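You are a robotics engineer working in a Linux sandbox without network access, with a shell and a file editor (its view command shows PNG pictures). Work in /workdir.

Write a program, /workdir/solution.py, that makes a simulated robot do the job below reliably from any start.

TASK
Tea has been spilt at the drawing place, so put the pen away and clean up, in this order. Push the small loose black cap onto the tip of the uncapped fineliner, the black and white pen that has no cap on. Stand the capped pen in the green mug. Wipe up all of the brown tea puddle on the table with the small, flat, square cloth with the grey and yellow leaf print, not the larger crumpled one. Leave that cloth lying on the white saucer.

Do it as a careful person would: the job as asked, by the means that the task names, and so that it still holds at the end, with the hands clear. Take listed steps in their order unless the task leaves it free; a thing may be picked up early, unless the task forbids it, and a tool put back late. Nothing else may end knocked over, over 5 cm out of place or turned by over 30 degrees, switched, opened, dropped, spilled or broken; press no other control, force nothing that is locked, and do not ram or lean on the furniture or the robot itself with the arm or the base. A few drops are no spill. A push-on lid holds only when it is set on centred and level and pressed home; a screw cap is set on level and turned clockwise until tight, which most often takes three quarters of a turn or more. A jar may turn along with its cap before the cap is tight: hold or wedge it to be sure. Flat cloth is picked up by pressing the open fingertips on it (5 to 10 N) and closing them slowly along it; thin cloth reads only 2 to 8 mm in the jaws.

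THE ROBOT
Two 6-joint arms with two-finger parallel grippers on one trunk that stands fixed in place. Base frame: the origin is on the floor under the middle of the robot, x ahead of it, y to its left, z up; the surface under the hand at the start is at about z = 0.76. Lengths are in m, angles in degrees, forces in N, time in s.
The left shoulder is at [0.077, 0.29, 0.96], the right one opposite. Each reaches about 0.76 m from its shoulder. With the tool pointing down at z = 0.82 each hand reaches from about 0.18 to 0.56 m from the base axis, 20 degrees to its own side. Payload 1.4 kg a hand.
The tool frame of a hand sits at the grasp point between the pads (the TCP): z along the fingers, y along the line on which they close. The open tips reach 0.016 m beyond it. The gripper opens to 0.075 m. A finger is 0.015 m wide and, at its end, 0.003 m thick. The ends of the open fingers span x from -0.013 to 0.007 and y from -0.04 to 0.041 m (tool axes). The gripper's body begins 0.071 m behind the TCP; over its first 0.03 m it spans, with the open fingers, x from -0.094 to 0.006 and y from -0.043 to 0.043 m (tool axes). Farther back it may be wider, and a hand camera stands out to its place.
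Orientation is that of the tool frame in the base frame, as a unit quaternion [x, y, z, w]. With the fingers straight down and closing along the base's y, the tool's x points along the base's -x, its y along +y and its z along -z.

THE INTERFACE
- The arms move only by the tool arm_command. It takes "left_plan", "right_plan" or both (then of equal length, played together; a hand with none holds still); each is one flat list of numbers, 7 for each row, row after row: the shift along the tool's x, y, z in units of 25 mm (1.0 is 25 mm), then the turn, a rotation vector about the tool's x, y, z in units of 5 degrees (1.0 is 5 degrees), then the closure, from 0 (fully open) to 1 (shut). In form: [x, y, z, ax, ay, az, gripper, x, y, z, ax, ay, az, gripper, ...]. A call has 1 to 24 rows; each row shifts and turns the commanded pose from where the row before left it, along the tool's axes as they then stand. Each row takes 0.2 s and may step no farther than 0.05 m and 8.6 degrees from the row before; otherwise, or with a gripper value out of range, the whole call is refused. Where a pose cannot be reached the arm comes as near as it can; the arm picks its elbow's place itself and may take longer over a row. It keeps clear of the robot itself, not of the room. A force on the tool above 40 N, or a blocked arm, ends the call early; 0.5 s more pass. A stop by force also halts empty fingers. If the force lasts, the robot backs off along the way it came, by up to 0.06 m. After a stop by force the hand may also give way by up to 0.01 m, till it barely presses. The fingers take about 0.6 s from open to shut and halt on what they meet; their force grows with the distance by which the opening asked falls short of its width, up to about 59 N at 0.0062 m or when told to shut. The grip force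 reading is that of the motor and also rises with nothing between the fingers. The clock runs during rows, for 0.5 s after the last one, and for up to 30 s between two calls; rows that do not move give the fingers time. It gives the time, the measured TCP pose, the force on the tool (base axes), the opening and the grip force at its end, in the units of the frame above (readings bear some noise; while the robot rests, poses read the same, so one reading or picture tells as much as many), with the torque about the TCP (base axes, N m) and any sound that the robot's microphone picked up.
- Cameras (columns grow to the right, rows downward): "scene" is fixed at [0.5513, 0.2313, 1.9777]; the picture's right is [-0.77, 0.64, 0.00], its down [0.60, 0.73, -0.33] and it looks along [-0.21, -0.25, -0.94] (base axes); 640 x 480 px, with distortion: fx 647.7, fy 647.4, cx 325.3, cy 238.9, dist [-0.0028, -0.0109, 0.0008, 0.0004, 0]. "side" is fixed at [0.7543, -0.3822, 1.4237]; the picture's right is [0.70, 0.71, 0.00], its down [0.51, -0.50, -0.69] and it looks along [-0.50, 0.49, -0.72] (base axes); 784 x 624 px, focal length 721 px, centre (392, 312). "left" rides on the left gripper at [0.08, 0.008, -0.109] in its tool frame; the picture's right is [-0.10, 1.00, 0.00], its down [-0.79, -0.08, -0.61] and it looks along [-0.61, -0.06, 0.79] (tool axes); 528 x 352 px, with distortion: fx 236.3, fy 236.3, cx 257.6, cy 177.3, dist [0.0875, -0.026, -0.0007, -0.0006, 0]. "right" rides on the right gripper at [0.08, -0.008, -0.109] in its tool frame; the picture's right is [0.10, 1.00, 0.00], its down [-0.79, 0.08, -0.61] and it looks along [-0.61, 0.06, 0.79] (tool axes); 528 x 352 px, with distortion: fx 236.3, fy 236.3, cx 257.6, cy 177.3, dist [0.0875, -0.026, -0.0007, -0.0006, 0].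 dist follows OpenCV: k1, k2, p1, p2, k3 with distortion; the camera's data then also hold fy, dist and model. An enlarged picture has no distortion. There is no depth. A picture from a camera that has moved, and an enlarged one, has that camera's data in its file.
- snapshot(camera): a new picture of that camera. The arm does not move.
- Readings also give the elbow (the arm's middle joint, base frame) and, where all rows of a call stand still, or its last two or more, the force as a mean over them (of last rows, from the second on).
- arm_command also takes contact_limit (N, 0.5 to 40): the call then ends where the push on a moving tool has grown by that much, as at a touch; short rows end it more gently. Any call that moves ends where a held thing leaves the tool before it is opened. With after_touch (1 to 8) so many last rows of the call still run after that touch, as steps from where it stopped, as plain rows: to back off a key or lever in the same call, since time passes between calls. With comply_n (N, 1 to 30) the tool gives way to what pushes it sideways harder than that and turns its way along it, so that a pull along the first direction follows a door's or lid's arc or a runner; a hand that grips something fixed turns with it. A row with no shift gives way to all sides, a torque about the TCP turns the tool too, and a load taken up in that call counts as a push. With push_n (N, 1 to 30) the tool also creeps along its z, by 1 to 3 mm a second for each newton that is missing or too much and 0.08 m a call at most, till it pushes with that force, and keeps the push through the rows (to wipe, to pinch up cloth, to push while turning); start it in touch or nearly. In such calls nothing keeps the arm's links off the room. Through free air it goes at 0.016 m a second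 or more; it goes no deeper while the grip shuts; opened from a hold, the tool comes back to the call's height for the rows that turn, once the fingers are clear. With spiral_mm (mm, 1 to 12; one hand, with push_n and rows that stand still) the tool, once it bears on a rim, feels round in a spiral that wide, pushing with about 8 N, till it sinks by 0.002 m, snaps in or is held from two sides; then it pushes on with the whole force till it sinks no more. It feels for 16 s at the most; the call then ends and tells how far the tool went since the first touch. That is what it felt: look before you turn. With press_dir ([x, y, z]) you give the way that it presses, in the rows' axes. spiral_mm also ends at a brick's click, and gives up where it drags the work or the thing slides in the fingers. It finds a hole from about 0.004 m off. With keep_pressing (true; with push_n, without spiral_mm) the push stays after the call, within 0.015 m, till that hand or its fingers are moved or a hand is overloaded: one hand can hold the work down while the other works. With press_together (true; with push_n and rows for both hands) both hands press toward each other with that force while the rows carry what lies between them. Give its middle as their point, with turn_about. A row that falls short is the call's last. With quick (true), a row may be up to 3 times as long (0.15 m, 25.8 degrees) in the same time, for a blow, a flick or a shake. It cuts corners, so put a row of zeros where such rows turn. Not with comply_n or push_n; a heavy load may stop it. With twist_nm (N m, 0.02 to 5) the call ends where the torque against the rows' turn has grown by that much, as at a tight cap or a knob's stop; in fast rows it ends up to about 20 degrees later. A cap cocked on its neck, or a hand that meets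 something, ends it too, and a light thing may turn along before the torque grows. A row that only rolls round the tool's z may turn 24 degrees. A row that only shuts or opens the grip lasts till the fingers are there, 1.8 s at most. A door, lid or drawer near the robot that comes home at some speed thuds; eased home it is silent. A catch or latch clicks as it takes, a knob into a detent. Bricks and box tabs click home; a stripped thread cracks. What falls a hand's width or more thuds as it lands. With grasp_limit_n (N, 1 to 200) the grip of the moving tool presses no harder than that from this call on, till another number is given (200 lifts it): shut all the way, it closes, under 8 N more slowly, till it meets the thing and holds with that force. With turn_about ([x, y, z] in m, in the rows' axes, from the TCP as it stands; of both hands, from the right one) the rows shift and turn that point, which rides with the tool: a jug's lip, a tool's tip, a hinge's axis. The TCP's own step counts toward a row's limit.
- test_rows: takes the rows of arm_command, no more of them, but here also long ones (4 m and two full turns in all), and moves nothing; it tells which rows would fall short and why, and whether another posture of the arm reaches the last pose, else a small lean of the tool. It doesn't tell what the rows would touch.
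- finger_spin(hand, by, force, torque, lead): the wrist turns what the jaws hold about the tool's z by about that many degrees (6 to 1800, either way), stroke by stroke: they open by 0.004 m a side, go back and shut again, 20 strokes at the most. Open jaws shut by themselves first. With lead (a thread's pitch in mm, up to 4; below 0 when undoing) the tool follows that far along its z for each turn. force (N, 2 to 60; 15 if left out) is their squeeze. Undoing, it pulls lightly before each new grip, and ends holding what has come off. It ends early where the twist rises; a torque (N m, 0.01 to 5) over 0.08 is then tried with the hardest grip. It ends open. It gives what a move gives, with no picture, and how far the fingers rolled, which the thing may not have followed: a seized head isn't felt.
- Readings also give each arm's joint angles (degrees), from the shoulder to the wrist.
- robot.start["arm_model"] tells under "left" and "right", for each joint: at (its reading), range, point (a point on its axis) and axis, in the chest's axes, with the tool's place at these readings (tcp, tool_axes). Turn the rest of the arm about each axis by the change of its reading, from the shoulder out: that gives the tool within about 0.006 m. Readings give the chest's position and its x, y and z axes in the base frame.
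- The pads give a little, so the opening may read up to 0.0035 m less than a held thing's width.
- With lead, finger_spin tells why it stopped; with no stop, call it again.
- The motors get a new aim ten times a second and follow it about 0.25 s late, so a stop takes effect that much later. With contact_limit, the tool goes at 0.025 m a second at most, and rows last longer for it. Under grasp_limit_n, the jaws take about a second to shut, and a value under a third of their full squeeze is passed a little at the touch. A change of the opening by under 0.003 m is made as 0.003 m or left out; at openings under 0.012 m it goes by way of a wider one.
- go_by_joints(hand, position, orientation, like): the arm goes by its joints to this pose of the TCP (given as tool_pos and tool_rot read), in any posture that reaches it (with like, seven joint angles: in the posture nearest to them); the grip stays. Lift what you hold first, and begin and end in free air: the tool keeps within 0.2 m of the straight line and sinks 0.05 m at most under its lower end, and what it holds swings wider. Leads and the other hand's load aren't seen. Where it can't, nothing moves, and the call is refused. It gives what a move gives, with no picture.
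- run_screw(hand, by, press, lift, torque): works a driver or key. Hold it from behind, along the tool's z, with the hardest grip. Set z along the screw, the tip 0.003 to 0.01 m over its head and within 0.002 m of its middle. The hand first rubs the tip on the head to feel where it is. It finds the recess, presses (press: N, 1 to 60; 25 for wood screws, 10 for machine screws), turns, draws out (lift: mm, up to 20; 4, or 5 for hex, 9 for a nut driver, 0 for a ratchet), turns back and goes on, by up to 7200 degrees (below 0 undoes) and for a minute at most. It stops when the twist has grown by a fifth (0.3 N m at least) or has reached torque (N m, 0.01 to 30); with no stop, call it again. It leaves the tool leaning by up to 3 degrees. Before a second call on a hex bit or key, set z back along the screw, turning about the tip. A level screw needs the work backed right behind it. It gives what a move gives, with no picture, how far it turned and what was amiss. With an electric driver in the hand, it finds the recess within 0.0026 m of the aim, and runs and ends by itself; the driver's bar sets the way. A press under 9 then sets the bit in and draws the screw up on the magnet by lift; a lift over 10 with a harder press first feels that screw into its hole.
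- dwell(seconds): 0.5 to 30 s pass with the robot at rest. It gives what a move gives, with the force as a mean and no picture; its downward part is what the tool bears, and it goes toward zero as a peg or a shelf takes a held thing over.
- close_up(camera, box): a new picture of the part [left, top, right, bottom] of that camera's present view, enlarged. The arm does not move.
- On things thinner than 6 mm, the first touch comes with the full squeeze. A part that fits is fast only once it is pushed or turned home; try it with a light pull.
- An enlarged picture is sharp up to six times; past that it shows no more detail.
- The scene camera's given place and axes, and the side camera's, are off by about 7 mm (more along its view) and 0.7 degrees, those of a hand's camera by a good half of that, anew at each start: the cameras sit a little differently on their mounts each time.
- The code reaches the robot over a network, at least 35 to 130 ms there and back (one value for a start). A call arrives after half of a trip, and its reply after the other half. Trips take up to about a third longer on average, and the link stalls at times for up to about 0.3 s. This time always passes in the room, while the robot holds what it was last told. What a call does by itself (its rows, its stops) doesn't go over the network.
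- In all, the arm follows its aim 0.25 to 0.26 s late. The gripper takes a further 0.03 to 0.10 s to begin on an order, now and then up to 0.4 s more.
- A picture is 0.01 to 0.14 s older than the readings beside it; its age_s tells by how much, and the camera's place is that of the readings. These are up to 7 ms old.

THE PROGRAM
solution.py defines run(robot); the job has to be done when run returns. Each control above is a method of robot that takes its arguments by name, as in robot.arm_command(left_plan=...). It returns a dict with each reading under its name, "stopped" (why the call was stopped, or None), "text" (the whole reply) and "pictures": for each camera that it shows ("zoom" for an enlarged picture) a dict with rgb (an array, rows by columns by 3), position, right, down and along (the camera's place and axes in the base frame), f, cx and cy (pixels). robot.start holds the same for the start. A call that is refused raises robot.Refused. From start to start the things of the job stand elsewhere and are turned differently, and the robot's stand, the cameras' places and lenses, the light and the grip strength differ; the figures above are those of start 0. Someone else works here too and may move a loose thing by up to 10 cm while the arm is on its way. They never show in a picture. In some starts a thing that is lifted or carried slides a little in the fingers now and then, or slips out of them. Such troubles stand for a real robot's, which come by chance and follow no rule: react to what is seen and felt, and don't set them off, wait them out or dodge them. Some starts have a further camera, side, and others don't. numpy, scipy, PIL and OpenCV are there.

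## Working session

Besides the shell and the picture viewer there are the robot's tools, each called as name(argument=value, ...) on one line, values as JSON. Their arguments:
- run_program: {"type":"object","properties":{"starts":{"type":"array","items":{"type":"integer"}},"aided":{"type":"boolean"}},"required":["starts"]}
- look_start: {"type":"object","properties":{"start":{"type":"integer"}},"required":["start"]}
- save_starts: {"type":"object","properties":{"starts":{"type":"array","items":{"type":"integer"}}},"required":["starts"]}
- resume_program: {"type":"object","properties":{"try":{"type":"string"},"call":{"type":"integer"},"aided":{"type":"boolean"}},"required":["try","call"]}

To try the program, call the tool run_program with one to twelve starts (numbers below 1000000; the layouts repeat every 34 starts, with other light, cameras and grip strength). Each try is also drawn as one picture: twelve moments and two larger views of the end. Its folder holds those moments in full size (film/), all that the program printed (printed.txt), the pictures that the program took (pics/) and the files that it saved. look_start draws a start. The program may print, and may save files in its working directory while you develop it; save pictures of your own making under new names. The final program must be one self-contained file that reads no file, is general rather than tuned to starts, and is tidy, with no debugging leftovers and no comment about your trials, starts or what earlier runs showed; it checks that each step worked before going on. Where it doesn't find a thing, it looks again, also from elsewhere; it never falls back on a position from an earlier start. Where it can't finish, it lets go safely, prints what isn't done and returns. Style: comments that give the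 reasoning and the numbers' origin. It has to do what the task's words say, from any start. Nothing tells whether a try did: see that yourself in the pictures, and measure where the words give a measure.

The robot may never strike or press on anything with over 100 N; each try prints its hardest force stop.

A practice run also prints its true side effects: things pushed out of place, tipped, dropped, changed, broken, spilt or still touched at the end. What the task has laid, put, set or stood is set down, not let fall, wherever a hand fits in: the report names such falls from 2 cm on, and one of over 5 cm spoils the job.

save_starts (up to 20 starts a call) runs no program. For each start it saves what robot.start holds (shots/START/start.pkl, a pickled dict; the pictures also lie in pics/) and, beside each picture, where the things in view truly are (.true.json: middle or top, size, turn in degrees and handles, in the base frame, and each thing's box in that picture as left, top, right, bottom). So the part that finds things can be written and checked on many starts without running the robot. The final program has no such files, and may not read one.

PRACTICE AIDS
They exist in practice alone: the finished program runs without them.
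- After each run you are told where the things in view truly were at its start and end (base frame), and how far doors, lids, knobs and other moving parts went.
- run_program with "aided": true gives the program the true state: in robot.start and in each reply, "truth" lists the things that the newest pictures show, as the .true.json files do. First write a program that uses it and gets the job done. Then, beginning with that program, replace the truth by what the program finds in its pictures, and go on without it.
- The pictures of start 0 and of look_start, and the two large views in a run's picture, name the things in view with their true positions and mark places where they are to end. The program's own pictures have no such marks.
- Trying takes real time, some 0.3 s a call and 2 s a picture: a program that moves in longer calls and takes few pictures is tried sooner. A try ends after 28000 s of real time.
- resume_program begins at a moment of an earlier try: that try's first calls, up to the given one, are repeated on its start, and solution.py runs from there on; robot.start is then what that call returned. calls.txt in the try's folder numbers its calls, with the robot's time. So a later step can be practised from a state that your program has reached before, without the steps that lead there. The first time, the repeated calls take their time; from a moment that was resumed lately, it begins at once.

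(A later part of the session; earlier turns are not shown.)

```bash
cd /workdir && cat src/c_rods.py src/d_find.py
```

```text
# ---------------------------------------------------------------------------------- pen and cap

SEEN = 0.25         # an outline with less contrast than this is not there


class Rod:
    """The pen or its cap.  `front` is the pen's tip or the cap's mouth; `axis` points out there."""

    def __init__(self, front, axis, length, radius=ROD_RADIUS):
        self.front, self.axis, self.length, self.radius = np.array(front, float), unit(axis), length, radius

    def at(self, back):
        """The point of the axis so far behind the front."""
        return self.front - np.multiply.outer(back, self.axis)

    @property
    def middle(self):
        return self.at(self.length / 2)

    @property
    def stands(self):
        return abs(self.axis[2]) > 0.9

    def reversed(self):
        return Rod(self.at(self.length), -self.axis, self.length, self.radius)

    def moved(self, pose):
        return Rod(apply(pose, self.front), pose[:3, :3] @ self.axis, self.length, self.radius)


def woodiness(view, point):
    """1 on the wood round the point; 0 on what is far darker or lacks its brown, as the label does."""
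    red, brown = view.rgb[..., 0].astype(np.float32), brownness(view.rgb)
    reach = int(0.007 / view.pixel_size(point)) + 1
    most = cv2.dilate(cv2.blur(brown, (reach, reach)), np.ones((2 * reach + 1,) * 2, np.uint8))
    brown = np.minimum(brown / np.maximum(0.8 * cv2.blur(most, (reach, reach)), 1.5), 1)
    usual = blur_within(red, brown ** 3, reach)
    return np.minimum(brown, ramp(red / (usual + 1), 0.25, 0.9))


class Outline:
    """Where a rod's outline is looked for: along both sides at some places, and round some ends."""

    def __init__(self, places, radii, ends=()):
        self.places, self.radii, self.ends = places, np.broadcast_to(radii, places.shape), ends

    @classmethod
    def of_pen(cls, last, ends=()):
        places = np.append(np.arange(0.009, 0.0149, 0.001), np.arange(0.016, last, 0.0028))
        return cls(places, np.interp(places, *PEN_PROFILE), ends)

    @classmethod
    def of_cap(cls, last, ends):
        places = 0.001 + (last - 0.001) * np.linspace(0, 1, 10) ** 2      # most where the clip has ended
        return cls(places, ROD_RADIUS, ends)

    def parts(self, fronts, axes, camera):
        """For a stack of rods, each part's points as that camera sees them, and the way outward."""
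        fronts, axes = fronts[:, None], axes[:, None]
        rays = unit(fronts - axes * self.places.mean() - camera)
        across = unit(np.cross(axes, rays))
        centres = fronts - axes * self.places[:, None]
        for side in (-1, 1):
            yield centres + side * across * self.radii[:, None], side * across
        bulge = np.cross(across, axes) * np.sign(np.sum(axes * rays, axis=2, keepdims=True))
        angles = np.radians([-50, -25, 0, 25, 50])[:, None]
        for place in self.ends:
            way = 1 if place == 0 else -1
            rim = across * np.sin(angles) - way * bulge * np.cos(angles)
            yield fronts - axes * place + ROD_RADIUS * rim, way * np.cross(rays, across)

    def contrast(self, fronts, axes, view, wood, gap):
        """For each part, how much more like wood it is `gap` outside the outline than inside.
        NaN for a part that lies outside the picture."""
        shares = []
        for points, outward in self.parts(fronts, axes, view.position):
            outer, inner = (cv2.remap(wood, view.project(points + way * gap * outward).astype(np.float32),
                                      None, cv2.INTER_LINEAR, borderValue=np.nan) for way in (1, -1))
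            shares.append(np.ma.masked_invalid(outer - inner).mean(axis=1).filled(np.nan))
        return np.array(shares)

    def fit(self, rod, views, frame, spread):
        """Move the rod so that it lies on its outline in all the views.

        `spread` tells how far it is likely off: shifts along and turns about the axes of `frame`.
        Now and then it is off by far more, so the draws and their penalty have long tails.
        The search draws many rods and narrows round the best, while the pictures are sharpened.
        Gives the rod and its outline's contrast: 0.4 or more if it is there, near 0 if not.
        """
        local, spread = rod.moved(np.linalg.inv(frame)), np.array(spread, float)
        woods = [woodiness(view, rod.middle) for view in views]
        random = np.random.default_rng(0)
        draws = random.normal(size=(6000, 6)) * random.choice([1, 2, 4], size=(6000, 6))
        for gap in (0.0025, 0.002, 0.0015, 0.0012, 0.001, 0.0008, 0.0007, 0.0007):
            poses = frame @ pose_of(turn(draws[:, 3:] * spread[3:]), draws[:, :3] * spread[:3])
            fronts, axes = poses[:, :3, :3] @ local.front + poses[:, :3, 3], poses[:, :3, :3] @ local.axis
            smooth = [blur(wood, 0.6 * gap / view.pixel_size(rod.middle)) for view, wood in zip(views, woods)]
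            shares = np.vstack([self.contrast(fronts, axes, view, wood, gap)
                                for view, wood in zip(views, smooth)])
            order = np.argsort(0.008 * np.log1p(draws ** 2).sum(axis=1) - np.nan_to_num(shares, nan=SEEN).mean(axis=0))
            elite = draws[order[:40]]
            pairs = random.integers(40, size=(3, 1000))
            draws = np.vstack([elite, elite[pairs[0] // 2] + 0.5 * (elite[pairs[1]] - elite[pairs[2]])])
        best = order[:1]
        shares = np.ravel([self.contrast(fronts[best], axes[best], view, wood, 0.003)     # clears the clip
                           for view, wood in zip(views, smooth)])
        DEBUG['fit'] = shares
        shares = shares[np.isfinite(shares)]
        contrast = (shares.min() + shares.mean()) / 2 if len(shares) >= 2 * len(views) else 0.0
        return Rod(fronts[best[0]], axes[best[0]], rod.length), contrast

    def fit_on_table(self, rod, views, slack):
        turning = 0.0 if rod.stands else 2 * slack / rod.length
        return self.fit(rod, views, pose_of(np.eye(3), rod.middle), [slack, slack, 0, 0, 0, turning])


WHOLE_PEN = Outline.of_pen(PEN_LENGTH - 0.002, [PEN_LENGTH])
WHOLE_CAP = Outline.of_cap(CAP_LENGTH - 0.0015, [0, CAP_LENGTH])
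CAPPED_PEN = Outline(np.linspace(0.002, CAPPED_LENGTH - 0.002, 40), ROD_RADIUS, [0, CAPPED_LENGTH])
PEN_FRONT = Outline.of_pen(0.055)       # what stands out of the fingers
CAP_FRONT = Outline.of_cap(0.010, [0])


# ---------------------------------------------------------------------------------- finding things

def stripe(heading, half_length, half_width, step):
    """A square stencil that is 1 on a stripe along `heading` through its middle."""
    x, y = np.mgrid[-54:55, -54:55] * step
    along = np.abs(x * np.cos(heading) + y * np.sin(heading))
    across = np.abs(y * np.cos(heading) - x * np.sin(heading))
    return ramp(np.minimum(half_length - along, half_width - across), -step / 2, step / 2)


def cover(feature, stencil):
    """The mean of a feature under the stencil, for each place of the stencil."""
    return cv2.filter2D(feature, -1, stencil / stencil.sum(), borderType=cv2.BORDER_CONSTANT)


def best_place(score):
    place = np.unravel_index(np.argmax(score), score.shape)
    return float(score[place]), place


def find_long_rod(view, area, outline, length):
    """A pen lying on the table: a dull stripe with wood on both sides.  Its label may face down."""
    plan = Plan(view, area, ROD_RADIUS, 0.0015)
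    dull = plan.dullness()
    wood = (1 - dull) * plan.seen
    best = (0.0, None, None)
    for heading in np.radians(np.arange(0, 180, 4)):
        def part(half_length, half_width):
            return stripe(heading, half_length, half_width, plan.step)
        flanks = part(length / 2 + 0.01, 0.013) - part(length / 2 + 0.003, 0.007)
        score, place = best_place(cover(dull, part(length / 2 - 0.006, 0.003)) * cover(wood, flanks) ** 2)
        if score > best[0]:
            best = (score, place, heading)
    score, place, heading = best
    DEBUG['pen'] = score
    if score < 0.4:
        return None
    rod = Rod(on_table(plan.xy(*place), ROD_RADIUS) + level(heading) * length / 2, level(heading), length)
    fits = [outline.fit_on_table(way, [view], 0.002) for way in (rod, rod.reversed())]
    DEBUG['ways'] = [round(float(f[1]), 2) for f in fits]
    rod, contrast = max(fits, key=lambda fit: fit[1])
    return rod if contrast > SEEN else None


def find_pen(view, area=WORK_AREA):
    return find_long_rod(view, area, WHOLE_PEN, PEN_LENGTH)


def find_capped_pen(view, area=WORK_AREA):
    return find_long_rod(view, area, CAPPED_PEN, CAPPED_LENGTH)


def find_cap(view, area=WORK_AREA):
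    """The cap, standing or lying on the table: a dull spot of its outline with wood all round."""
    plan = Plan(view, area, ROD_RADIUS)
    dull = morph(plan.dullness() > 0.5, cv2.MORPH_OPEN, 7)
    lighter = plan.light - plan.wood_level(plan.light)
    other = morph(plan.redness < 0.6 * plan.wood_level(plan.redness), cv2.MORPH_OPEN, 3) | dull
    best = (SEEN, None)
    for spot in blobs(dull, 55):
        if spot.sum() > 750 or np.median(lighter[spot]) > 0.4:
            continue
        crowded = other[morph(spot, cv2.MORPH_DILATE, 25) & ~morph(spot, cv2.MORPH_DILATE, 11)].mean()
        if crowded > 0.25:
            continue
        rows, columns = np.nonzero(spot)
        ray = on_table(plan.xy(rows.mean(), columns.mean()), ROD_RADIUS) - view.position
        longest = np.linalg.eigh(np.cov(rows, columns))[1][:, 1]
        for height, axis in ((CAP_LENGTH / 2, -UP), (ROD_RADIUS, np.append(longest, 0.0))):
            middle = view.position + ray * (TABLE_Z + height - view.position[2]) / ray[2]
            cap, contrast = WHOLE_CAP.fit_on_table(Rod(middle + axis * CAP_LENGTH / 2, axis, CAP_LENGTH),
                                                   [view], 0.001)
            DEBUG.setdefault('caps', []).append((round(float(contrast - crowded), 2), cap.middle.round(3), cap, DEBUG['fit']))
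            if contrast - crowded > best[0]:
                best = (contrast - crowded, cap)
    return best[1]


def ring(inner, outer, step):
    reach = int(outer / step) + 2
    radius = np.hypot(*np.mgrid[-reach:reach + 1, -reach:reach + 1]) * step
    return ramp(np.minimum(radius - inner, outer - radius), -step / 2, step / 2)


def greenness(plan):
    """1 on the mug's glaze; leaves and stalks are yellower."""
    return ramp(-plan.redness, 0.15, 0.4) * ramp(plan.yellowness, 0.1, 0.3) * plan.seen


Mug = collections.namedtuple("Mug", "foot handle")      # the middle of its foot, and its handle's direction


def handle_of(view, foot):
    """Toward the green that shows beside the mug's body; if none does, the handle is behind that."""
    plan = Plan(view, area_round(foot, 0.1), MUG_HEIGHT / 2)
    rays = plan.points - view.position
    heights = np.linspace(-MUG_HEIGHT / 2, MUG_HEIGHT / 2, 9)[:, None, None, None]
    passing = np.linalg.norm((plan.points + rays / rays[..., 2:] * heights - foot)[..., :2], axis=-1).min(axis=0)
    beside = (greenness(plan) > 0.5) & (passing > MUG_RADIUS + 0.004) & (passing < 2.1 * MUG_RADIUS)
    toward = plan.points[beside].mean(axis=0) - foot if beside.sum() > 30 else foot - view.position
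    return level(heading_of(toward))


def find_mug(view, area=WORK_AREA):
    """At the rim's height the mug's pale inside shows as a disc, with green beside it."""
    plan = Plan(view, area, MUG_HEIGHT)
    green = greenness(plan)
    pale = ramp(np.abs(plan.redness), 0.3, 0.18) * ramp(plan.warmth, 0.6, 0.4) * plan.seen
    pale *= ramp(plan.light - plan.wood_level(plan.light), -0.5, -0.2)
    near_green = ramp(cover(green, ring(MUG_RADIUS - 0.002, MUG_RADIUS + 0.03, plan.step)), 0.005, 0.04)
    edge = (cover(pale, ring(MUG_RADIUS - 0.008, MUG_RADIUS - 0.003, plan.step))
            - cover(pale, ring(MUG_RADIUS, MUG_RADIUS + 0.005, plan.step)))
    score, place = best_place(edge * near_green * cover(pale, ring(-1, MUG_RADIUS - 0.004, plan.step)))
    DEBUG['mug'] = score
    foot = on_table(plan.xy(*place))
    return Mug(foot, handle_of(view, foot)) if score > 0.3 else None


def pen_in_mug(view, foot):
    """Whether the pale ring of the mug's rim is broken by something black that leans on it."""
    radii = np.arange(MUG_RADIUS - 0.008, MUG_RADIUS, 0.0005)[:, None, None]
    colours, seen = view.sample(circle(foot + MUG_HEIGHT * UP, radii, 240))
    rim = colours.mean(axis=2).max(axis=0)[seen.all(axis=0)]
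    DEBUG['in mug'] = round(float(np.sort(rim)[3] / np.median(rim)), 2)
    return len(rim) > 120 and np.sum(rim < 0.55 * np.median(rim)) > 3


def find_saucer(view, area=WORK_AREA):
    """The middle of the saucer's foot: a white disc whose edge is round nearly all the way."""
    plan = Plan(view, area, SAUCER_HEIGHT, 0.0015)
    white = plan.whiteness()
    edge = (cover(white, ring(SAUCER_RADIUS - 0.006, SAUCER_RADIUS - 0.001, plan.step))
            - cover(white, ring(SAUCER_RADIUS + 0.001, SAUCER_RADIUS + 0.006, plan.step)))
    score, place = best_place(edge * cover(white, ring(-1, SAUCER_RADIUS - 0.004, plan.step)))
    DEBUG['saucer'] = score
    return on_table(plan.xy(*place)) if score > 0.55 else None


def find_cloth(view, area=WORK_AREA):
    """The table's points under the leaf print: a small patch of busy grey and white with yellow."""
    plan = Plan(view, area, CLOTH_HEIGHT)
    odd = (plan.redness < 0.5 * plan.wood_level(plan.redness, 0.05)) & plan.seen
    core = morph(morph(odd, cv2.MORPH_CLOSE, 3), cv2.MORPH_ERODE, 5)
    light = blur(plan.light, 0.7)
    busy = np.sqrt(blur_within((light - blur_within(light, core, 3)) ** 2, core, 4))
    yellow = (plan.yellowness - 1.5 * plan.redness > 0.15) & (plan.light > plan.wood_level(plan.light) + 0.2)
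    for patch in blobs(morph(morph((busy > 0.085) & core, cv2.MORPH_CLOSE, 9), cv2.MORPH_OPEN, 15), 700):
        whole = morph(patch, cv2.MORPH_DILATE, 17) & morph(odd, cv2.MORPH_OPEN, 13)
        DEBUG.setdefault('cloths', []).append((int(whole.sum()), round(float(yellow[patch].mean()), 2), round(float(busy[patch].mean()), 2)))
        if whole.sum() * plan.step ** 2 < 2.5 * CLOTH_SIDE ** 2 and 0.02 < yellow[patch].mean() < 0.4:
            return plan.points[whole]
    return None


def teaness(plan):
    """Higher where tea lies: the wood shows through it darker, and more olive than in a shadow."""
    return plan.yellowness - 1.8 * plan.redness - 0.25 * plan.light


def find_puddle(view, area=WORK_AREA):
    """The table's points under the puddle: tea-like within a disc, and bare wood round that."""
    plan = Plan(view, area)
    tea, wood = teaness(plan), plan.wood.astype(np.float32)
    tea = np.clip(tea - plan.wood_level(tea, 0.08), -0.2, 0.2) * wood
    inner, outer = ring(-1, 0.028, plan.step), ring(0.05, 0.065, plan.step)
    inside, around = (cover(tea, stencil) / (cover(wood, stencil) + 0.05) for stencil in (inner, outer))
    brown = ramp(plan.redness / plan.wood_level(plan.redness, 0.08), 0.6, 0.8) * wood
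    likely = ramp(cover(brown, inner), 0.3, 0.7) * ramp(cover(brown, ring(0.03, 0.065, plan.step)), 0.6, 0.9)
    score, place = best_place((inside - around) * likely)
    DEBUG['puddle'] = score
    if score < 0.07:
        return None
    near = np.linalg.norm(plan.points - plan.points[place], axis=2)
    wet = (blur(tea, 1.5) > (inside[place] + around[place]) / 2) | ~plan.wood & (near < 0.035)
    parts = blobs(morph(wet & (near < 0.065), cv2.MORPH_OPEN, 7), 300)
    return plan.points[max(parts, key=lambda part: np.sum(near[part] < 0.028))] if parts else None


def tea_left(before, after, puddle):
    """Where tea lies after wiping: in the puddle where little has changed, and round it in new drops."""
    plans = [Plan(view, area_round(puddle.mean(axis=0), 0.11)) for view in (before, after)]
    was_wet = np.zeros(plans[0].seen.shape, bool)
    was_wet[tuple(np.round(plans[0].index(puddle)).astype(int).T)] = True
    wood = plans[0].wood & plans[1].wood
    drying = blur(teaness(plans[0]) - teaness(plans[1]), 1.0)
    drying -= np.median(drying[wood & ~morph(was_wet, cv2.MORPH_DILATE, 15)])
    full = max(np.percentile(drying[was_wet], 75), 0.1)
    DEBUG['tea'] = (drying, was_wet, plans)
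    wet = morph(was_wet, cv2.MORPH_ERODE, 3) & (drying < 0.35 * full)
    wet |= morph(was_wet, cv2.MORPH_DILATE, 101) & (drying < -0.2 * full)
    return plans[0].points[morph(wet & wood, cv2.MORPH_OPEN, 3)]


FINDERS = {"pen": find_pen, "cap": find_cap, "capped pen": find_capped_pen, "mug": find_mug,
           "saucer": find_saucer, "cloth": find_cloth, "puddle": find_puddle}
```

```bash
cd /workdir && cat src/f_arms.py src/g_eyes.py
```

```text
# ---------------------------------------------------------------------------------- arms

class Arm:
    """Kinematics of one arm in the frame of its readings; all methods take stacks of postures."""

    JOINTS = [0, 1, 3, 4, 5, 6]         # the third of the seven readings is no joint on this arm
    STIFFNESS = np.array([80, 80, 80, 10, 10, 10])      # N m per radian, from pushes on the table

    def __init__(self, model, chest):
        self.home = np.radians(model["at"])[self.JOINTS]
        self.low, self.high = np.radians(model["range"])[self.JOINTS].T
        self.points = apply(chest, np.array(model["point"])[self.JOINTS])
        self.axes = unit(np.array(model["axis"])[self.JOINTS] @ chest[:3, :3].T)
        tool_axes = Rotation.from_matrix(np.transpose(model["tool_axes"])).as_matrix()
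        self.tool = chest @ pose_of(tool_axes, model["tcp"])

    def chain(self, joints):
        """The tool's pose, and a point and the direction of each joint's axis."""
        moved, points, axes = pose_of(np.eye(3), 0.0), [], []
        for k, (point, axis) in enumerate(zip(self.points, self.axes)):
            rotation = turn(np.multiply.outer(joints[..., k] - self.home[k], axis))
            moved = moved @ pose_of(rotation, point - rotation @ point)
            points.append(moved[..., :3, :3] @ point + moved[..., :3, 3])
            axes.append(moved[..., :3, :3] @ axis)
        return moved @ self.tool, np.stack(points, axis=-2), np.stack(axes, axis=-2)

    def pose(self, joints):
        return self.chain(joints)[0]

    def pose_and_jacobian(self, joints):
        pose, points, axes = self.chain(joints)
        columns = np.concatenate([np.cross(axes, pose[..., None, :3, 3] - points), axes], axis=-1)
        return pose, np.swapaxes(columns, -1, -2)

    def solve(self, target, guess):
        """Joints for the target, and how far they miss it (a radian counts as 0.2 m)."""
        scale = np.array([1, 1, 1, 0.2, 0.2, 0.2])
        joints = np.broadcast_to(guess, target.shape[:-2] + (6,))
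        for _ in range(30):
            pose, jacobian = self.pose_and_jacobian(joints)
            error, jacobian = twist(pose, target) * scale, jacobian * scale[:, None]
            if np.abs(error).max() < 1e-5:
                break
            across = np.swapaxes(jacobian, -1, -2)
            step = (across @ np.linalg.solve(jacobian @ across + 1e-5 * np.eye(6), error[..., None]))[..., 0]
            step *= np.minimum(1, 0.5 / (np.abs(step).max(axis=-1, keepdims=True) + 1e-9))
            joints = np.clip(joints + step, self.low, self.high)
        return joints, np.linalg.norm(error, axis=-1)

    def leeway(self, joints):
        """A mark: 1 with the joints 20 degrees off their ends, and 3 cm short of full stretch."""
        shoulder, elbow, wrist = np.moveaxis(self.chain(joints)[1][..., 1:4, :], -2, 0)
        upper, lower, span = np.linalg.norm([elbow - shoulder, wrist - elbow, wrist - shoulder], axis=-1)
        margin = np.minimum(joints - self.low, self.high - joints).min(axis=-1)
        return np.minimum(margin / np.radians(20), (upper + lower - span) / 0.03)

    def give(self, joints, tool_point, force):
        """How far past a posture the soft joints must be sent to exert a force at that point."""
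        pose, jacobian = self.pose_and_jacobian(joints)
        torque = np.cross(pose[..., :3, :3] @ tool_point, force)
        wrench = np.concatenate([np.broadcast_to(force, torque.shape), torque], axis=-1)
        return np.sum(jacobian * wrench[..., None], axis=-2) / self.STIFFNESS


class Misreading:
    """What lies between an arm's reading and its true pose on the map, learnt from sightings.

    A Gaussian process: the map's own offset and the joints' zero errors stay the same, while the
    joints' sag changes smoothly with the posture, and their play differs from one stop to the next.
    """

    MAP = np.array([0.012, 0.012, 0.004, 0.01, 0.01, 0.012]) ** 2
    ZEROS = np.radians([0.7, 1.5, 1.5, 1.5, 1.0, 1.0]) ** 2
    SAG = np.radians([0.2, 0.6, 0.6, 0.6, 0.4, 0.4]) ** 2
    SAG_SCALE = np.radians([150, 35, 35, 45, 45, 120])
    PLAY = np.array([0.0007] * 3 + [0.003] * 3) ** 2

    def __init__(self, arm):
        self.arm, self.postures, self.errors, self.weights = arm, np.zeros((0, 6)), [], np.zeros(0)

    def covariance(self, first, second):
        def levers(postures):
            pose, jacobian = self.arm.pose_and_jacobian(postures)
            of_map = np.tile(np.eye(6), (len(postures), 1, 1))
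            of_map[:, :3, 3:] = np.cross(pose[:, None, :3, 3] - on_table((0.42, 0.0)), np.eye(3))
            return np.concatenate([jacobian, of_map], axis=2)
        apart = np.sum(((first[:, None] - second) / self.SAG_SCALE) ** 2, axis=2, keepdims=True)
        variances = np.concatenate([self.ZEROS + self.SAG * np.exp(-apart / 2),
                                    self.MAP + 0 * apart], axis=2)
        blocks = np.einsum("aik,abk,bjk->aibj", levers(first), variances, levers(second))
        return blocks.reshape(6 * len(first), 6 * len(second))

    def learn(self, joints, true_pose):
        self.postures = np.vstack([self.postures, joints])
        self.errors.append(twist(self.arm.pose(joints), true_pose))
        play = np.tile(self.PLAY, (len(self.errors), 1))
        play[-1] /= 9                   # the newest sighting shows how the play lies now
        covariance = self.covariance(self.postures, self.postures) + np.diag(play.ravel())
        self.weights = np.linalg.solve(covariance, np.ravel(self.errors))

    def at(self, joints):
        return self.covariance(joints[None], self.postures) @ self.weights if self.errors else np.zeros(6)


class Hand:
    """One arm with its gripper and camera.  Poses given to it and by it are true ones, on the map."""

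    # Friction holds each joint this far behind its command (measured from small steps).
    DEAD_BAND = np.radians([0.17, 0.62, 0.37, 0.25, 0.22, 0.25])

    def __init__(self, rig, name):
        start = rig.robot.start
        self.rig, self.name = rig, name
        self.arm = Arm(start["arm_model"][name],
                       pose_of(np.transpose(start["chest axes"]), start["chest position"]))
        self.shoulder = self.arm.points[0]
        self.misreading = Misreading(self.arm)
        self.read(start)
        self.command = self.joints.copy()           # the posture that the rows have asked for
        self.closure = 0.0
        self.holds, self.load = None, None          # the name of what it holds, and that in tool axes
        # The camera in the tool's frame: as it is given, and as it truly sits.
        self.given_mount = np.linalg.inv(self.arm.pose(self.joints)) @ View(start["pictures"][name]).pose
        self.mount = self.given_mount.copy()

    def read(self, reply):
        def value(key):
            return np.array(reply[self.name + "_" + key], float)
        # The tool's place is read more finely than the joints' angles are, so solve for these.
        reading = pose_of(Rotation.from_quat(value("tool_rot")).as_matrix(), value("tool_pos"))
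        self.joints = self.arm.solve(reading, np.radians(value("joint angles"))[Arm.JOINTS])[0]
        self.opening = float(value("opening"))

    @property
    def pose(self):
        return twisted(self.arm.pose(self.joints), self.misreading.at(self.joints))

    @property
    def rod(self):
        """What the hand holds, on the map."""
        return self.load.moved(self.pose)

    def feel(self, rod):
        """Take it that what the hand holds lies there on the map."""
        self.load = rod.moved(np.linalg.inv(self.pose))

    def supposing(self, load):
        """A copy to plan with, which has that load."""
        hand = copy.copy(self)
        hand.load = load
        return hand

    def bearing(self, point):
        return heading_of(point - self.shoulder)

    def joints_for(self, targets):
        """The posture for a pose, or the postures for a stack of poses that lie near each other."""
        joints = self.arm.home
        for _ in range(3):
            error = self.misreading.at(joints.reshape(-1, 6).mean(axis=0))
            joints, miss = self.arm.solve(twisted(targets, -error), joints)
        if miss.max() > 0.005:
            raise Trouble(f"the {self.name} hand cannot reach that far")
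        return joints

    def paced(self, postures, step):
        """The way through the postures in rows of at most `step`, short at first and last: less swaying."""
        way = np.vstack([self.joints, postures])
        poses = self.arm.pose(way)
        change = twist(poses[:-1], poses[1:])
        rows = np.cumsum(np.maximum(np.linalg.norm(change[:, :3], axis=1) / step,
                                    np.linalg.norm(change[:, 3:], axis=1) / min(4 * step, 0.12)) + 1e-6)
        count = np.arange(1 + np.ceil(rows[-1]))
        parts = np.cumsum(np.minimum(np.minimum(count + 0.6, count[::-1] + 0.3), 1))
        return interp1d(np.append(0, rows / rows[-1]), way, axis=0)(parts / parts[-1])

    def led(self, postures):
        """Commands that lead each joint by its friction, so that it follows the postures closely."""
        lead = np.clip(self.command - self.joints, -self.DEAD_BAND, self.DEAD_BAND)
        commands = []
        for before, posture in zip(np.vstack([self.joints, postures]), postures):
            going = np.clip((posture - before) / np.radians(0.15), -1, 1)
            lead = lead + np.abs(going) * (np.sign(going) * self.DEAD_BAND - lead)
            commands.append(posture + lead)
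        return np.array(commands)

    def rows(self, commands, closures):
        poses = self.arm.pose(np.vstack([self.command, commands]))
        steps = np.linalg.inv(poses[:-1]) @ poses[1:]
        self.command, self.closure = commands[-1], closures[-1]
        return np.column_stack([steps[:, :3, 3] / 0.025, np.degrees(rotvec_of(steps[:, :3, :3])) / 5,
                                closures]).ravel().tolist()

    def follow(self, postures, step=0.035):
        self.rig.play({self: self.led(self.paced(postures, step))})

    def go(self, target, step=0.035, within=None):
        """Move straight to the target; then, if asked, correct the pose to `within` that."""
        goal, start = self.joints_for(target), self.arm.pose(self.joints)
        parts = np.linspace(0, 1, 9)[1:]
        by_joints = self.joints + parts[:, None] * (goal - self.joints)
        straight, miss = self.arm.solve(between(start, self.arm.pose(goal), parts), by_joints)
        self.follow(straight if miss.max() < 0.002 else by_joints, step)
        if within:
            self.settle(goal, within)

    def withdraw(self, shift, step=0.015):
        """Move off by this shift; at the end of the arm's reach, toward the shoulder as well."""
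        inward = np.multiply.outer(np.linspace(0, -0.08, 17), level(self.bearing(self.pose[:3, 3])))
        start = self.arm.pose(self.joints)
        ways, miss = self.arm.solve(shifted(start, (shift + inward)[:, None] * np.linspace(0, 1, 7)[1:, None]), self.joints)
        self.follow(ways[np.argmin(np.maximum(miss.max(axis=1), 0.001))], step)

    def settle(self, goal, within):
        """Small steps toward the posture.  Each lands about a millimetre off, so try a few."""
        owed = 0.0
        for _ in range(6):
            change = twist(self.arm.pose(self.joints), self.arm.pose(goal))
            if np.linalg.norm(change * [1, 1, 1, 0.05, 0.05, 0.05]) < within:
                break
            error = np.clip(goal - self.joints, -0.03, 0.03)
            lead = self.DEAD_BAND * np.clip(error / np.radians([0.3, 0.15, 0.3, 0.4, 0.4, 0.4]), -1, 1)
            self.rig.play({self: np.linspace(self.command, goal + lead + owed, 3)[1:]})
            owed = owed + 0.4 * error

    def fingers(self, opening, rows=1, **options):
        """Open or shut the fingers, by even steps over so many rows."""
        self.rig.play({self: np.tile(self.command, (rows, 1))}, 1 - opening / FULL_OPENING, **options)

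    def release(self, opening, rows=3):
        self.holds = self.load = None
        self.fingers(opening, rows)


class Rig:
    """Both hands, and the one way by which they are moved."""

    def __init__(self, robot):
        self.robot = robot
        self.left, self.right = self.hands = Hand(self, "left"), Hand(self, "right")
        self.heard = ""

    def other(self, hand):
        return self.right if hand.name == "left" else self.left

    def play(self, paths, closure=None, **options):
        """Send commanded postures, equally many for each hand.  Trouble if that is cut short."""
        paths = self.fine_enough(paths)
        count = len(next(iter(paths.values())))
        closures = {hand: np.linspace(hand.closure, hand.closure if closure is None else closure, count + 1)[1:]
                    for hand in paths}
        for first in range(0, count, 24):
            part = slice(first, first + 24)
            reply = self.robot.arm_command(**options, **{
                hand.name + "_plan": hand.rows(path[part], closures[hand][part]) for hand, path in paths.items()})
            self.heard += str(reply.get("heard") or "")
            for hand in self.hands:
                hand.read(reply)
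                if reply["stopped"] and hand in paths:      # the robot has set its own aim
                    hand.command = hand.joints.copy()
            for hand in self.hands:
                if hand.holds and hand.opening < EMPTY:
                    name, hand.holds, hand.load = hand.holds, None, None
                    raise Trouble(f"the {name} slipped out of the {hand.name} hand")
            if reply["stopped"]:
                raise Trouble(f"a move was stopped: {reply['stopped']}")

    @staticmethod
    def fine_enough(paths):
        """Split rows that would step farther than the 0.05 m and 8.6 degrees allowed."""
        starts = {hand: np.vstack([hand.command, path]) for hand, path in paths.items()}
        parts = 1
        for hand, postures in starts.items():
            poses = hand.arm.pose(postures)
            change = twist(poses[:-1], poses[1:])
            sizes = np.maximum(np.linalg.norm(change[:, :3], axis=1) / 0.046,
                               np.linalg.norm(change[:, 3:], axis=1) / np.radians(8.2))
            parts = np.maximum(parts, np.ceil(sizes).astype(int))
        return {hand: np.vstack([np.linspace(a, b, n + 1)[1:] for a, b, n in zip(p, p[1:], parts)])
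                for hand, p in starts.items()}


# ---------------------------------------------------------------------------------- cameras

def own_gripper(view):
    """The dark grey part of a hand camera's picture that hangs together with its lower edge."""
    smooth = blur(view.rgb.astype(np.float32), 1.5)
    dark = (smooth.max(axis=2) < 85) & (np.ptp(smooth, axis=2) < 22)
    dark[int(0.8 * len(dark)):] = True
    labels = cv2.connectedComponents(morph(dark, cv2.MORPH_OPEN, 3).astype(np.uint8))[1]
    return morph(labels == labels[-1, labels.shape[1] // 2], cv2.MORPH_DILATE, 7)


def camera_shift(view, opening):
    """How far a hand's camera sits from its given place: the shift that lays the fingers' outlines
    on edges of the picture.  The view's pose is that in the tool's frame."""
    parts = (np.arange(9)[:, None, None] + 0.5) / 9
    points, normals = [], []
    for side in (-1, 1):
        corners = (FINGER_OUTLINE + [0.0, opening / 2, 0.0]) * [1, side, 1]
        points.append((corners[:-1] + parts * np.diff(corners, axis=0)).reshape(-1, 3))
        along = unit(np.diff(view.project(corners), axis=0)) * side
        normals.append(np.tile(along[:, ::-1] * [1, -1], (len(parts), 1)))
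    points, normals = np.vstack(points), np.vstack(normals)
    red = blur(np.log(view.rgb[..., 0].astype(np.float32) + 15), 0.9)
    slopes = np.gradient(red)[::-1]
    best = np.zeros(3)
    for step, count in ((0.0012, 10), (0.0004, 3), (0.00013, 3)):
        shifts = best + step * np.array(list(itertools.product(range(-count, count + 1), repeat=3)))
        pixels = np.moveaxis(view.project(points - shifts[:, None]), -1, 0)[::-1]
        slope = np.stack([map_coordinates(s, pixels, order=1) for s in slopes], axis=-1)
        fit = np.sum(slope * normals, axis=-1) / np.sqrt(np.sum(slope ** 2, axis=-1) + 0.15 ** 2)
        best = shifts[np.argmax(fit.mean(axis=1))]
    return best


class Eyes:
    """Takes pictures and gives them with their camera's true pose on the map."""

    def __init__(self, rig):
        self.rig, self.robot = rig, rig.robot
        self.first = {name: View(picture) for name, picture in self.robot.start["pictures"].items()}
        self.map = None
        self.shifts = {hand: [] for hand in rig.hands}
        for hand in rig.hands:
            self.calibrate(hand, copy.copy(self.first[hand.name]))

    def calibrate(self, hand, view):
        view.pose = hand.given_mount
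        self.shifts[hand].append(camera_shift(view, hand.opening))
        hand.mount = shifted(hand.given_mount, np.median(self.shifts[hand], axis=0))
        view.pose = hand.pose @ hand.mount

    def camera(self, name):
        """A camera as it stands now, to work out where things will show in it."""
        view = copy.copy(self.first[name])
        for hand in self.rig.hands:
            if hand.name == name:
                view.pose = hand.pose @ hand.mount
        return view

    def whole(self, name):
        view = View(self.robot.snapshot(camera=name)["pictures"][name])
        view.pose = self.camera(name).pose
        return view

    def enlarged(self, name, middle, times):
        """The part of a camera's picture round the pixel `middle`."""
        camera = self.camera(name)
        half = camera.size / times / 2
        middle = np.clip(middle, half, camera.size - half)
        box = [int(round(edge)) for edge in np.append(middle - half, middle + half)]
        view = View(self.robot.close_up(camera=name, box=box)["pictures"]["zoom"])
        view.pose = camera.pose
        return view

    def close(self, name, point, reach):
        """An enlarged picture that shows what lies within `reach` of the point."""
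        camera = self.camera(name)
        times = np.clip(camera.size[1] * camera.pixel_size(point) / (2 * reach), 1.05, 6)
        return self.enlarged(name, camera.project(point), times)

    def survey(self, area=WORK_AREA, detail=0.0009):
        """One large scene picture of the area, put together from enlarged ones."""
        whole = self.whole("scene")
        corners = [on_table((x, y), z) for x in area[:2] for y in area[2:] for z in (0.0, MUG_HEIGHT)]
        times = np.clip(whole.pixel_size(np.mean(corners, axis=0)) / detail, 1.05, 6)
        pixels = whole.project(corners)
        low, high = np.maximum(pixels.min(axis=0), 0), np.minimum(pixels.max(axis=0), whole.size)
        outline = cv2.convexHull(pixels.astype(np.float32))
        large = copy.copy(whole)
        large.dist, large.focal, large.centre = np.zeros(5), whole.focal * times, (whole.centre - low) * times
        columns, rows = np.meshgrid(*(np.arange(n) for n in ((high - low) * times).astype(int)))
        rays = np.dstack([(np.dstack([columns, rows]) - large.centre) / large.focal, np.ones(rows.shape)])
        points = apply(whole.pose, rays)
        coarse, _ = whole.sample(points)
        large.rgb = coarse.copy()
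        tile = whole.size / times
        counts = np.ceil((high - low) / (tile - 4)).astype(int)
        for place in itertools.product(*map(range, counts)):
            middle = low + (np.array(place) + 0.5) * (high - low) / counts
            if cv2.pointPolygonTest(outline, tuple(middle), True) > -0.2 * tile[1]:
                fine, seen = self.enlarged("scene", middle, times).sample(points)
                gain = np.median((coarse[seen] + 1) / (fine[seen] + 1), axis=0)     # exposure varies
                large.rgb[seen] = fine[seen] * gain
        return large

    def look(self, hand):
        """A picture of the hand's camera; the hand learns from it where it truly is."""
        view = self.whole(hand.name)
        if hand.opening > 0.07 and len(self.shifts[hand]) < 3:
            self.calibrate(hand, view)
        view.hidden = own_gripper(view)
        view.located = self.map.locate(view)
        if view.located:
            hand.misreading.learn(hand.joints, view.pose @ np.linalg.inv(hand.mount))
        return view
```

```bash
cd /workdir && cat src/h_room.py
```

```text
# ---------------------------------------------------------------------------------- room to move

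FINGERTIP = np.array([0.004, 0.0, 0.016])       # in the tool's frame: what touches the table first
HOVER = 0.06                                    # a hand arrives this far above its work
TILT = np.radians(28)                           # the pen enters its cap at this slant
MIDDLE = on_table((0.40, 0.0))                  # both hands work well here
MOVED = 0.10                                    # how far someone may have moved a thing

# Spheres (tool x, y, z, radius) that cover the hand.  For the fingers, y is a share of the opening.
FINGER_SPHERES = np.array([(-0.002, 0.5, 0.008, 0.009), (-0.008, 0.5, -0.008, 0.016), (-0.022, 0.35, -0.035, 0.026)])
GRIPPER_SPHERES = np.array([(x, y, -0.07, 0.02) for x in (-0.078, -0.044, -0.01) for y in (-0.028, 0, 0.028)]
                           + [(-0.06, 0, -0.05, 0.022), (-0.043, 0, -0.11, 0.033), (-0.043, 0, -0.15, 0.035),
                              (0.02, 0, -0.12, 0.01), (0.05, 0, -0.12, 0.012), (0.08, 0, -0.12, 0.02)])
SHOULDER_PLATE = np.array([(0.06, 0.0, 0.84), (0.125, 0.5, 0.033)])     # middle and half sizes


class Body:
    """Spheres round a hand, its load and its arm, for a stack of postures."""

    def __init__(self, hand, joints, opening=None, loaded=True):
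        error = hand.misreading.at(hand.joints)
        poses, points, _ = hand.arm.chain(joints)
        self.hand, self.poses, self.leeway = hand, twisted(poses, error), hand.arm.leeway(joints)
        opening = hand.opening if opening is None else opening
        fingers = FINGER_SPHERES[:, None] * [[1, -opening, 1, 1], [1, opening, 1, 1]]
        tips = [fingers[0], fingers[1]]
        if loaded and hand.load:
            tips.append(np.column_stack([hand.load.at(np.linspace(0, hand.load.length, 6)),
                                         np.full(6, hand.load.radius)]))
        spheres = np.vstack(tips + [fingers[2], GRIPPER_SPHERES])
        shoulder, elbow, wrist, wrist_end = np.moveaxis(points[..., 1:5, :] + error[:3], -2, 0)
        links = np.stack([wrist_end, *np.linspace(wrist, elbow, 6), *np.linspace(elbow, shoulder, 5)[1:3]], axis=-2)
        self.centres = np.concatenate([apply(self.poses[..., None, :, :], spheres[:, :3]), links], axis=-2)
        self.radii = np.append(spheres[:, 3], np.full(links.shape[-2], 0.045))
        self.heights = self.centres[..., 2] - TABLE_Z - self.radii
        self.rest = slice(sum(map(len, tips)), None)        # the spheres that have no business at the table

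    @classmethod
    def at(cls, hand, poses, **options):
        """The same for tool poses; those out of reach get a leeway below zero."""
        joints, miss = hand.arm.solve(twisted(poses, -hand.misreading.at(hand.joints)), hand.arm.home)
        body = cls(hand, joints, **options)
        body.leeway = np.where(miss < 0.001, body.leeway, -50 * miss)
        return body

    def gap_to(self, other):
        apart = np.linalg.norm(self.centres[..., :, None, :] - other.centres[..., None, :, :], axis=-1)
        return (apart - self.radii[:, None] - other.radii).min(axis=(-2, -1))

    def gap_to_post(self, foot, radius, height):
        beside = np.linalg.norm(self.centres[..., :2] - foot[:2], axis=-1) - radius
        above = self.centres[..., 2] - TABLE_Z - height
        outside = np.hypot(np.maximum(beside, 0), np.maximum(above, 0))
        return (outside + np.minimum(np.maximum(beside, above), 0) - self.radii).min(axis=-1)

    def gap_to_sight(self, point, camera, spheres=slice(None)):
        """How clear of this body the line of sight from a point to a camera is."""
        ray = unit(camera - point)[..., None, :]
        offsets = self.centres - point[..., None, :]
        along = np.maximum(np.sum(offsets * ray, axis=-1, keepdims=True), 0)
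        return (np.linalg.norm(offsets - along * ray, axis=-1) - self.radii)[..., spheres].min(axis=-1)


def search(limits, rate, count=400):
    """Rate random tries within the limits, and narrow the search round the best.

    `rate` gives two lists of marks: for what must be, and for what should be.  A mark is 0 at the
    limit and 1 where there is enough.  Gives the best try and its worst mark of the first kind.
    """
    low, high = np.transpose(limits)
    random = np.random.default_rng(0)
    tries = random.uniform(low, high, (count, len(low)))
    for narrowing in (0.12, 0.06, 0.03, 0.0):
        must, should = (np.array([np.reshape(mark, (len(tries), -1)).min(axis=1) for mark in marks])
                        for marks in rate(tries))
        order = np.argsort(np.sum(6 * np.maximum(1 - must, 0) ** 2, axis=0) + np.sum(np.clip(1 - should, 0, 2) ** 2, axis=0))
        DEBUG['marks'] = (must[:, order[0]].round(2), should[:, order[0]].round(2), tries[order[0]])
        elite = tries[order[:10]]
        drawn = np.repeat(elite, count // 30, axis=0)
        tries = np.vstack([elite, np.clip(drawn + random.normal(0, narrowing * (high - low), drawn.shape), low, high)])
    return elite[0], must[:, order[0]].min()


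def middle_of(place):
    """The middle of a thing's place, whichever form that has."""
    if isinstance(place, Rod):
        return place.middle
    return place.foot if isinstance(place, Mug) else np.reshape(place, (-1, 3)).mean(axis=0)


def holding(load, front, heading, rise, roll):
    """Tool poses that put a held rod's front there, pointing that way and rolled about its axis."""
    axis, side = rising(heading, rise), level(heading + np.pi / 2)
    across = side * np.cos(roll)[..., None] + np.cross(axis, side) * np.sin(roll)[..., None]
    return placed(basis(axis, across) @ basis(load.axis, np.array([0.0, 1.0, 0.0])).T, load.front, front)


class Room:
    """Knows what the hands must keep clear of, and chooses poses and ways that do."""

    # Whatever else is on the table is taken to be low on this side of the job's things, or they
    # would be out of reach, and of any height beyond them.
    CLUTTER = 0.06
    ENOUGH = 0.2        # a plan with a worse mark than this is not carried out

    def __init__(self, rig, eyes):
        self.rig, self.eyes = rig, eyes
        self.places = {}                # by name: where each thing on the table was last seen
        self.doubted = set()            # the names of those that have been moved since
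        self.stood_pen = None           # the way that the pen leans in the mug
        self.far = WORK_AREA[1]         # how far ahead the job's things lie

    def posts(self):
        """Upright cylinders (name, foot, radius, height) round the things that stand up."""
        mug, saucer, cap = (self.places.get(name) for name in ("mug", "saucer", "cap"))
        posts = []
        if mug is not None:
            posts += [("mug", mug.foot, MUG_RADIUS, MUG_HEIGHT)]
            posts += [("mug", mug.foot + reach * mug.handle, 0.012, MUG_HEIGHT - 0.01) for reach in (0.05, 0.065)]
            if self.stood_pen is not None:
                posts += [("mug", mug.foot + MUG_RADIUS * self.stood_pen, 0.025, MUG_HEIGHT + 0.03)]
        if saucer is not None:
            posts += [("saucer", saucer, SAUCER_RADIUS, SAUCER_HEIGHT)]
        if cap is not None and cap.stands:
            posts += [("cap", cap.front, 2 * ROD_RADIUS, CAP_LENGTH)]
        return [(name, foot, radius + MOVED * (name in self.doubted), height) for name, foot, radius, height in posts]

    def without_arms(self, view):
        """The scene camera's view with the arms masked out: a camera's bracket looks much like a pen."""
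        mask = np.zeros(view.rgb.shape[:2], np.uint8)
        for body in (Body(hand, hand.joints) for hand in self.rig.hands):
            for centre, radius in zip(body.centres, body.radii):
                cv2.circle(mask, view.project(centre).astype(int).tolist(),
                           int((radius + 0.012) / view.pixel_size(centre)), 1, cv2.FILLED)
        view.hidden = mask > 0
        return view

    def survey(self):
        return self.without_arms(self.eyes.survey())

    def close(self, point, reach):
        return self.without_arms(self.eyes.close("scene", point, reach))

    def marks(self, body, but=None, other=None):
        """Marks for reach and for the gaps to table, robot and things; and two for the gaps to clutter."""
        other = other or Body(self.rig.other(body.hand), self.rig.other(body.hand).joints)
        outside = np.maximum(np.abs(body.centres - SHOULDER_PLATE[0]) - SHOULDER_PLATE[1], 0)
        gaps = [body.heights[..., body.rest].min(axis=-1), (np.linalg.norm(outside, axis=-1) - body.radii).min(axis=-1),
                body.gap_to(other)]
        gaps += [body.gap_to_post(*post) for name, *post in self.posts() if name != but]
        bare = self.eyes.map.bare_under(body.centres)
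        low = np.maximum(bare - body.radii, body.heights - self.CLUTTER)[..., body.rest]
        tall = np.maximum(bare, self.far - body.centres[..., 0]) - body.radii
        return [body.leeway, np.min(gaps, axis=0) / 0.025], [1 + low / 0.06, 0.7 + tall / 0.08]

    def over_bare_wood(self, hand, poses):
        """A mark for what lies under the load, should it slip out."""
        ends = hand.load.at(np.array([0, 0.5, 1]) * hand.load.length)
        return self.eyes.map.bare_under(apply(poses[..., None, :, :], ends)).mean(axis=-1) / 0.06

    def travel(self, hand, target, but=None):
        """Go to the target by a way that is clear, short and low: a bulge on the straight way in joints."""
        goal = hand.joints_for(target)
        parts = np.linspace(0, 1, 17)[1:-1, None]

        def way(bulge):
            return hand.joints + parts * (goal - hand.joints) + np.sin(np.pi * parts) ** 0.7 * bulge[..., None, :]

        def rate(tries):
            body = Body(hand, way(tries))
            (reach, gap), should = self.marks(body, but)
            lowest = body.heights.min(axis=-1)
            should += [np.minimum(gap, 1).mean(axis=1), 1 - np.linalg.norm(tries, axis=1) / 1.5]
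            if hand.load:
                should += [np.minimum(self.over_bare_wood(hand, body.poses), 1).mean(axis=1), 1.2 - lowest / 0.3]
            return [3 * reach, gap, lowest / 0.03], should
        bulge, mark = search(np.multiply.outer([0.35, 0.45, 0.45, 0.5, 0.3, 0.3], [-1, 1]), rate, 200)
        if mark < -0.3:
            raise Trouble(f"the {hand.name} hand finds no clear way")
        hand.follow(np.vstack([way(bulge), goal]))

    def axes_for(self, hand, spots, headings, leans=(10, 42), lean=20, rolls=(0, 0), liked=None, but=None, **options):
        """Tool axes with which the fingertips can be at all the spots and above them, and their mark."""
        spots = np.vstack([spots, spots + HOVER * UP])

        def axes(tries):
            heading, leaning, roll = np.transpose(tries)
            return turn(level(heading) * np.radians(roll)[..., None]) @ pointing_down(heading, leaning)

        def rate(tries):
            must, should = self.marks(Body.at(hand, placed(axes(tries)[:, None], FINGERTIP, spots), **options), but)
            should += list(1 - np.abs(tries - [np.mean(headings), lean, 0]).T / [[8], [40], [40]])
            return must, should + ([liked(tries[:, 0])] if liked else [])
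        best, mark = search([headings, leans, rolls], rate, 150)
        return axes(best), mark

    def aside(self, hand, point):
        """A pose in which a loaded hand waits low over bare wood.  It leaves what lies round the
        point in the scene camera's sight, and room for the other hand to work there."""
        camera, other = self.eyes.camera("scene").position, self.rig.other(hand)
        worker = Body.at(other, placed(pointing_down(other.bearing(point), 25), FINGERTIP, point))

        def poses(tries):
            x, y, height, heading, lean = np.transpose(tries)
            return pose_of(pointing_down(heading, lean), np.stack([x, y, TABLE_Z + height], axis=-1))

        def rate(tries):
            body = Body.at(hand, poses(tries))
            must, should = self.marks(body)
            lowest = body.heights.min(axis=-1)
            should += [self.over_bare_wood(hand, body.poses), 1.2 - lowest / 0.2, body.gap_to(worker) / 0.04,
                       np.min([body.gap_to_sight(spot, camera) for spot in circle(point, 0.05, 6)], axis=0) / 0.03,
                       1 - np.linalg.norm(body.poses[:, :3, 3] - hand.pose[:3, 3], axis=1) / 0.6]
            return must + [lowest / 0.035], should
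        return poses(search([(0.25, self.far - 0.07), (-0.42, 0.36), (0.05, 0.2), (-2.0, 2.0), (0, 45)], rate, 2000)[0])

    def meeting(self, pen_hand, cap_hand):
        """Poses in which the hands hold the pen's tip 4 cm before the cap's mouth, and their mark.

        The cap hand's camera and the scene camera have to see that from clearly different sides,
        against bare wood.
        """
        scene = self.eyes.camera("scene").position

        def pen_poses(tries, depth=0.0, tilt=0.0):
            heading, rise, roll, _ = np.transpose(tries)[3:]
            return holding(pen_hand.load, tries[..., :3] + depth * rising(heading, rise), heading, rise - tilt, roll)

        def cap_poses(tries):
            heading, rise, _, roll = np.transpose(tries)[3:]
            return holding(cap_hand.load, tries[..., :3], heading + np.pi, -rise, roll)

        def rate(tries):
            mouth, axis = tries[:, :3], rising(tries[:, 3], tries[:, 4])
            cap = Body.at(cap_hand, cap_poses(tries), loaded=False)
            entering, *others = (Body.at(pen_hand, pen_poses(tries, depth, tilt), loaded=False) for depth, tilt
                                 in ((0.0, TILT), (-0.04, TILT), (-0.02, 0.0), (PEN_SHOULDER, 0.0)))
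            must, should = self.marks(cap)
            for pen in (entering, *others):
                must += self.marks(pen, other=cap)[0] + [pen.heights / 0.04]
            eye = (cap.poses @ cap_hand.mount)[:, :3, 3]
            planes = [np.cross(unit(camera - mouth), axis) for camera in (eye, scene)]
            should += [np.linalg.norm(np.cross(*planes), axis=1) / 0.6, -unit(mouth - eye)[:, 2] / 0.6]
            for point in (mouth + 0.012 * axis, mouth - 0.04 * axis):
                should += [body.gap_to_sight(point, scene, body.rest) / 0.015 for body in (entering, cap)]
                should += [self.eyes.map.bare_behind(point, camera) / 0.025 for camera in (eye, scene)]
            should += [self.over_bare_wood(body.hand, body.poses) for body in (entering, cap)]
            return must, should
        best, mark = search([(0.30, 0.48), (-0.10, 0.12), (TABLE_Z + 0.07, TABLE_Z + 0.15),
                             *np.radians([(-115, -40), (5, 45), (-60, 60), (-150, 150)])], rate, 1500)
        return pen_poses(best, -0.04, TILT), cap_poses(best), mark

    def into_mug(self, hand):
        """Poses with the pen's foot over the mug and on its floor, and their mark.

        The pen is set down leaning, as it will come to rest, so that it has little left to topple.
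        """
        mug = self.places["mug"].foot
        to_puddle = unit(middle_of(self.places.get("puddle", MIDDLE)) - mug)       # leave that side free

        def poses(tries):
            heading, slant, roll = np.transpose(tries)
            return [holding(hand.load, foot, heading, slant - np.pi / 2, roll)
                    for foot in (mug + (MUG_HEIGHT + 0.03) * UP, mug + MUG_FLOOR * UP + 0.014 * level(heading))]

        def rate(tries):
            over, inside = poses(tries)
            must, should = self.marks(Body.at(hand, over))
            must += [1.5 * mark for mark in self.marks(Body.at(hand, inside, opening=0.04, loaded=False))[0]]
            return must, should + [tries[:, 1] / np.radians(20), 0.7 + 0.3 * level(tries[:, 0]) @ to_puddle]
        best, mark = search(np.radians([(-180, 180), (8, 20), (-180, 180)]), rate, 1000)
        return *poses(best), mark

    def onto_table(self, hand, heading):
        """A pose that sets the load down on bare wood: a cap that stood upright again, all else flat."""
        upright = hand.holds == "cap" and hand.load.axis[2] > 0.8

        def poses(tries):
            x, y, way, rise, roll = np.transpose(tries)
            front = np.stack([x, y, TABLE_Z + hand.load.radius * np.cos(rise)], axis=-1)
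            return holding(hand.load, front + level(way) * np.cos(rise)[..., None] * hand.load.length / 2, way, rise, roll)

        def rate(tries):
            body = Body.at(hand, poses(tries))
            must, should = self.marks(body)
            must += [self.over_bare_wood(hand, body.poses), 1 + body.heights[:, :2] / 0.01]
            should += [1 - np.linalg.norm(tries[:, :2] - MIDDLE[:2], axis=1) / 0.3, 1 + (not upright) * tries[:, 3] / 0.3,
                       0.5 + 0.5 * np.cos(tries[:, 2] - heading)]
            return must, should
        rises = (-90, -90) if upright else (-25, 0)
        return poses(search([(0.28, 0.55), (-0.3, 0.3), *np.radians([(-180, 180), rises, (-180, 180)])], rate, 3000)[0])
```

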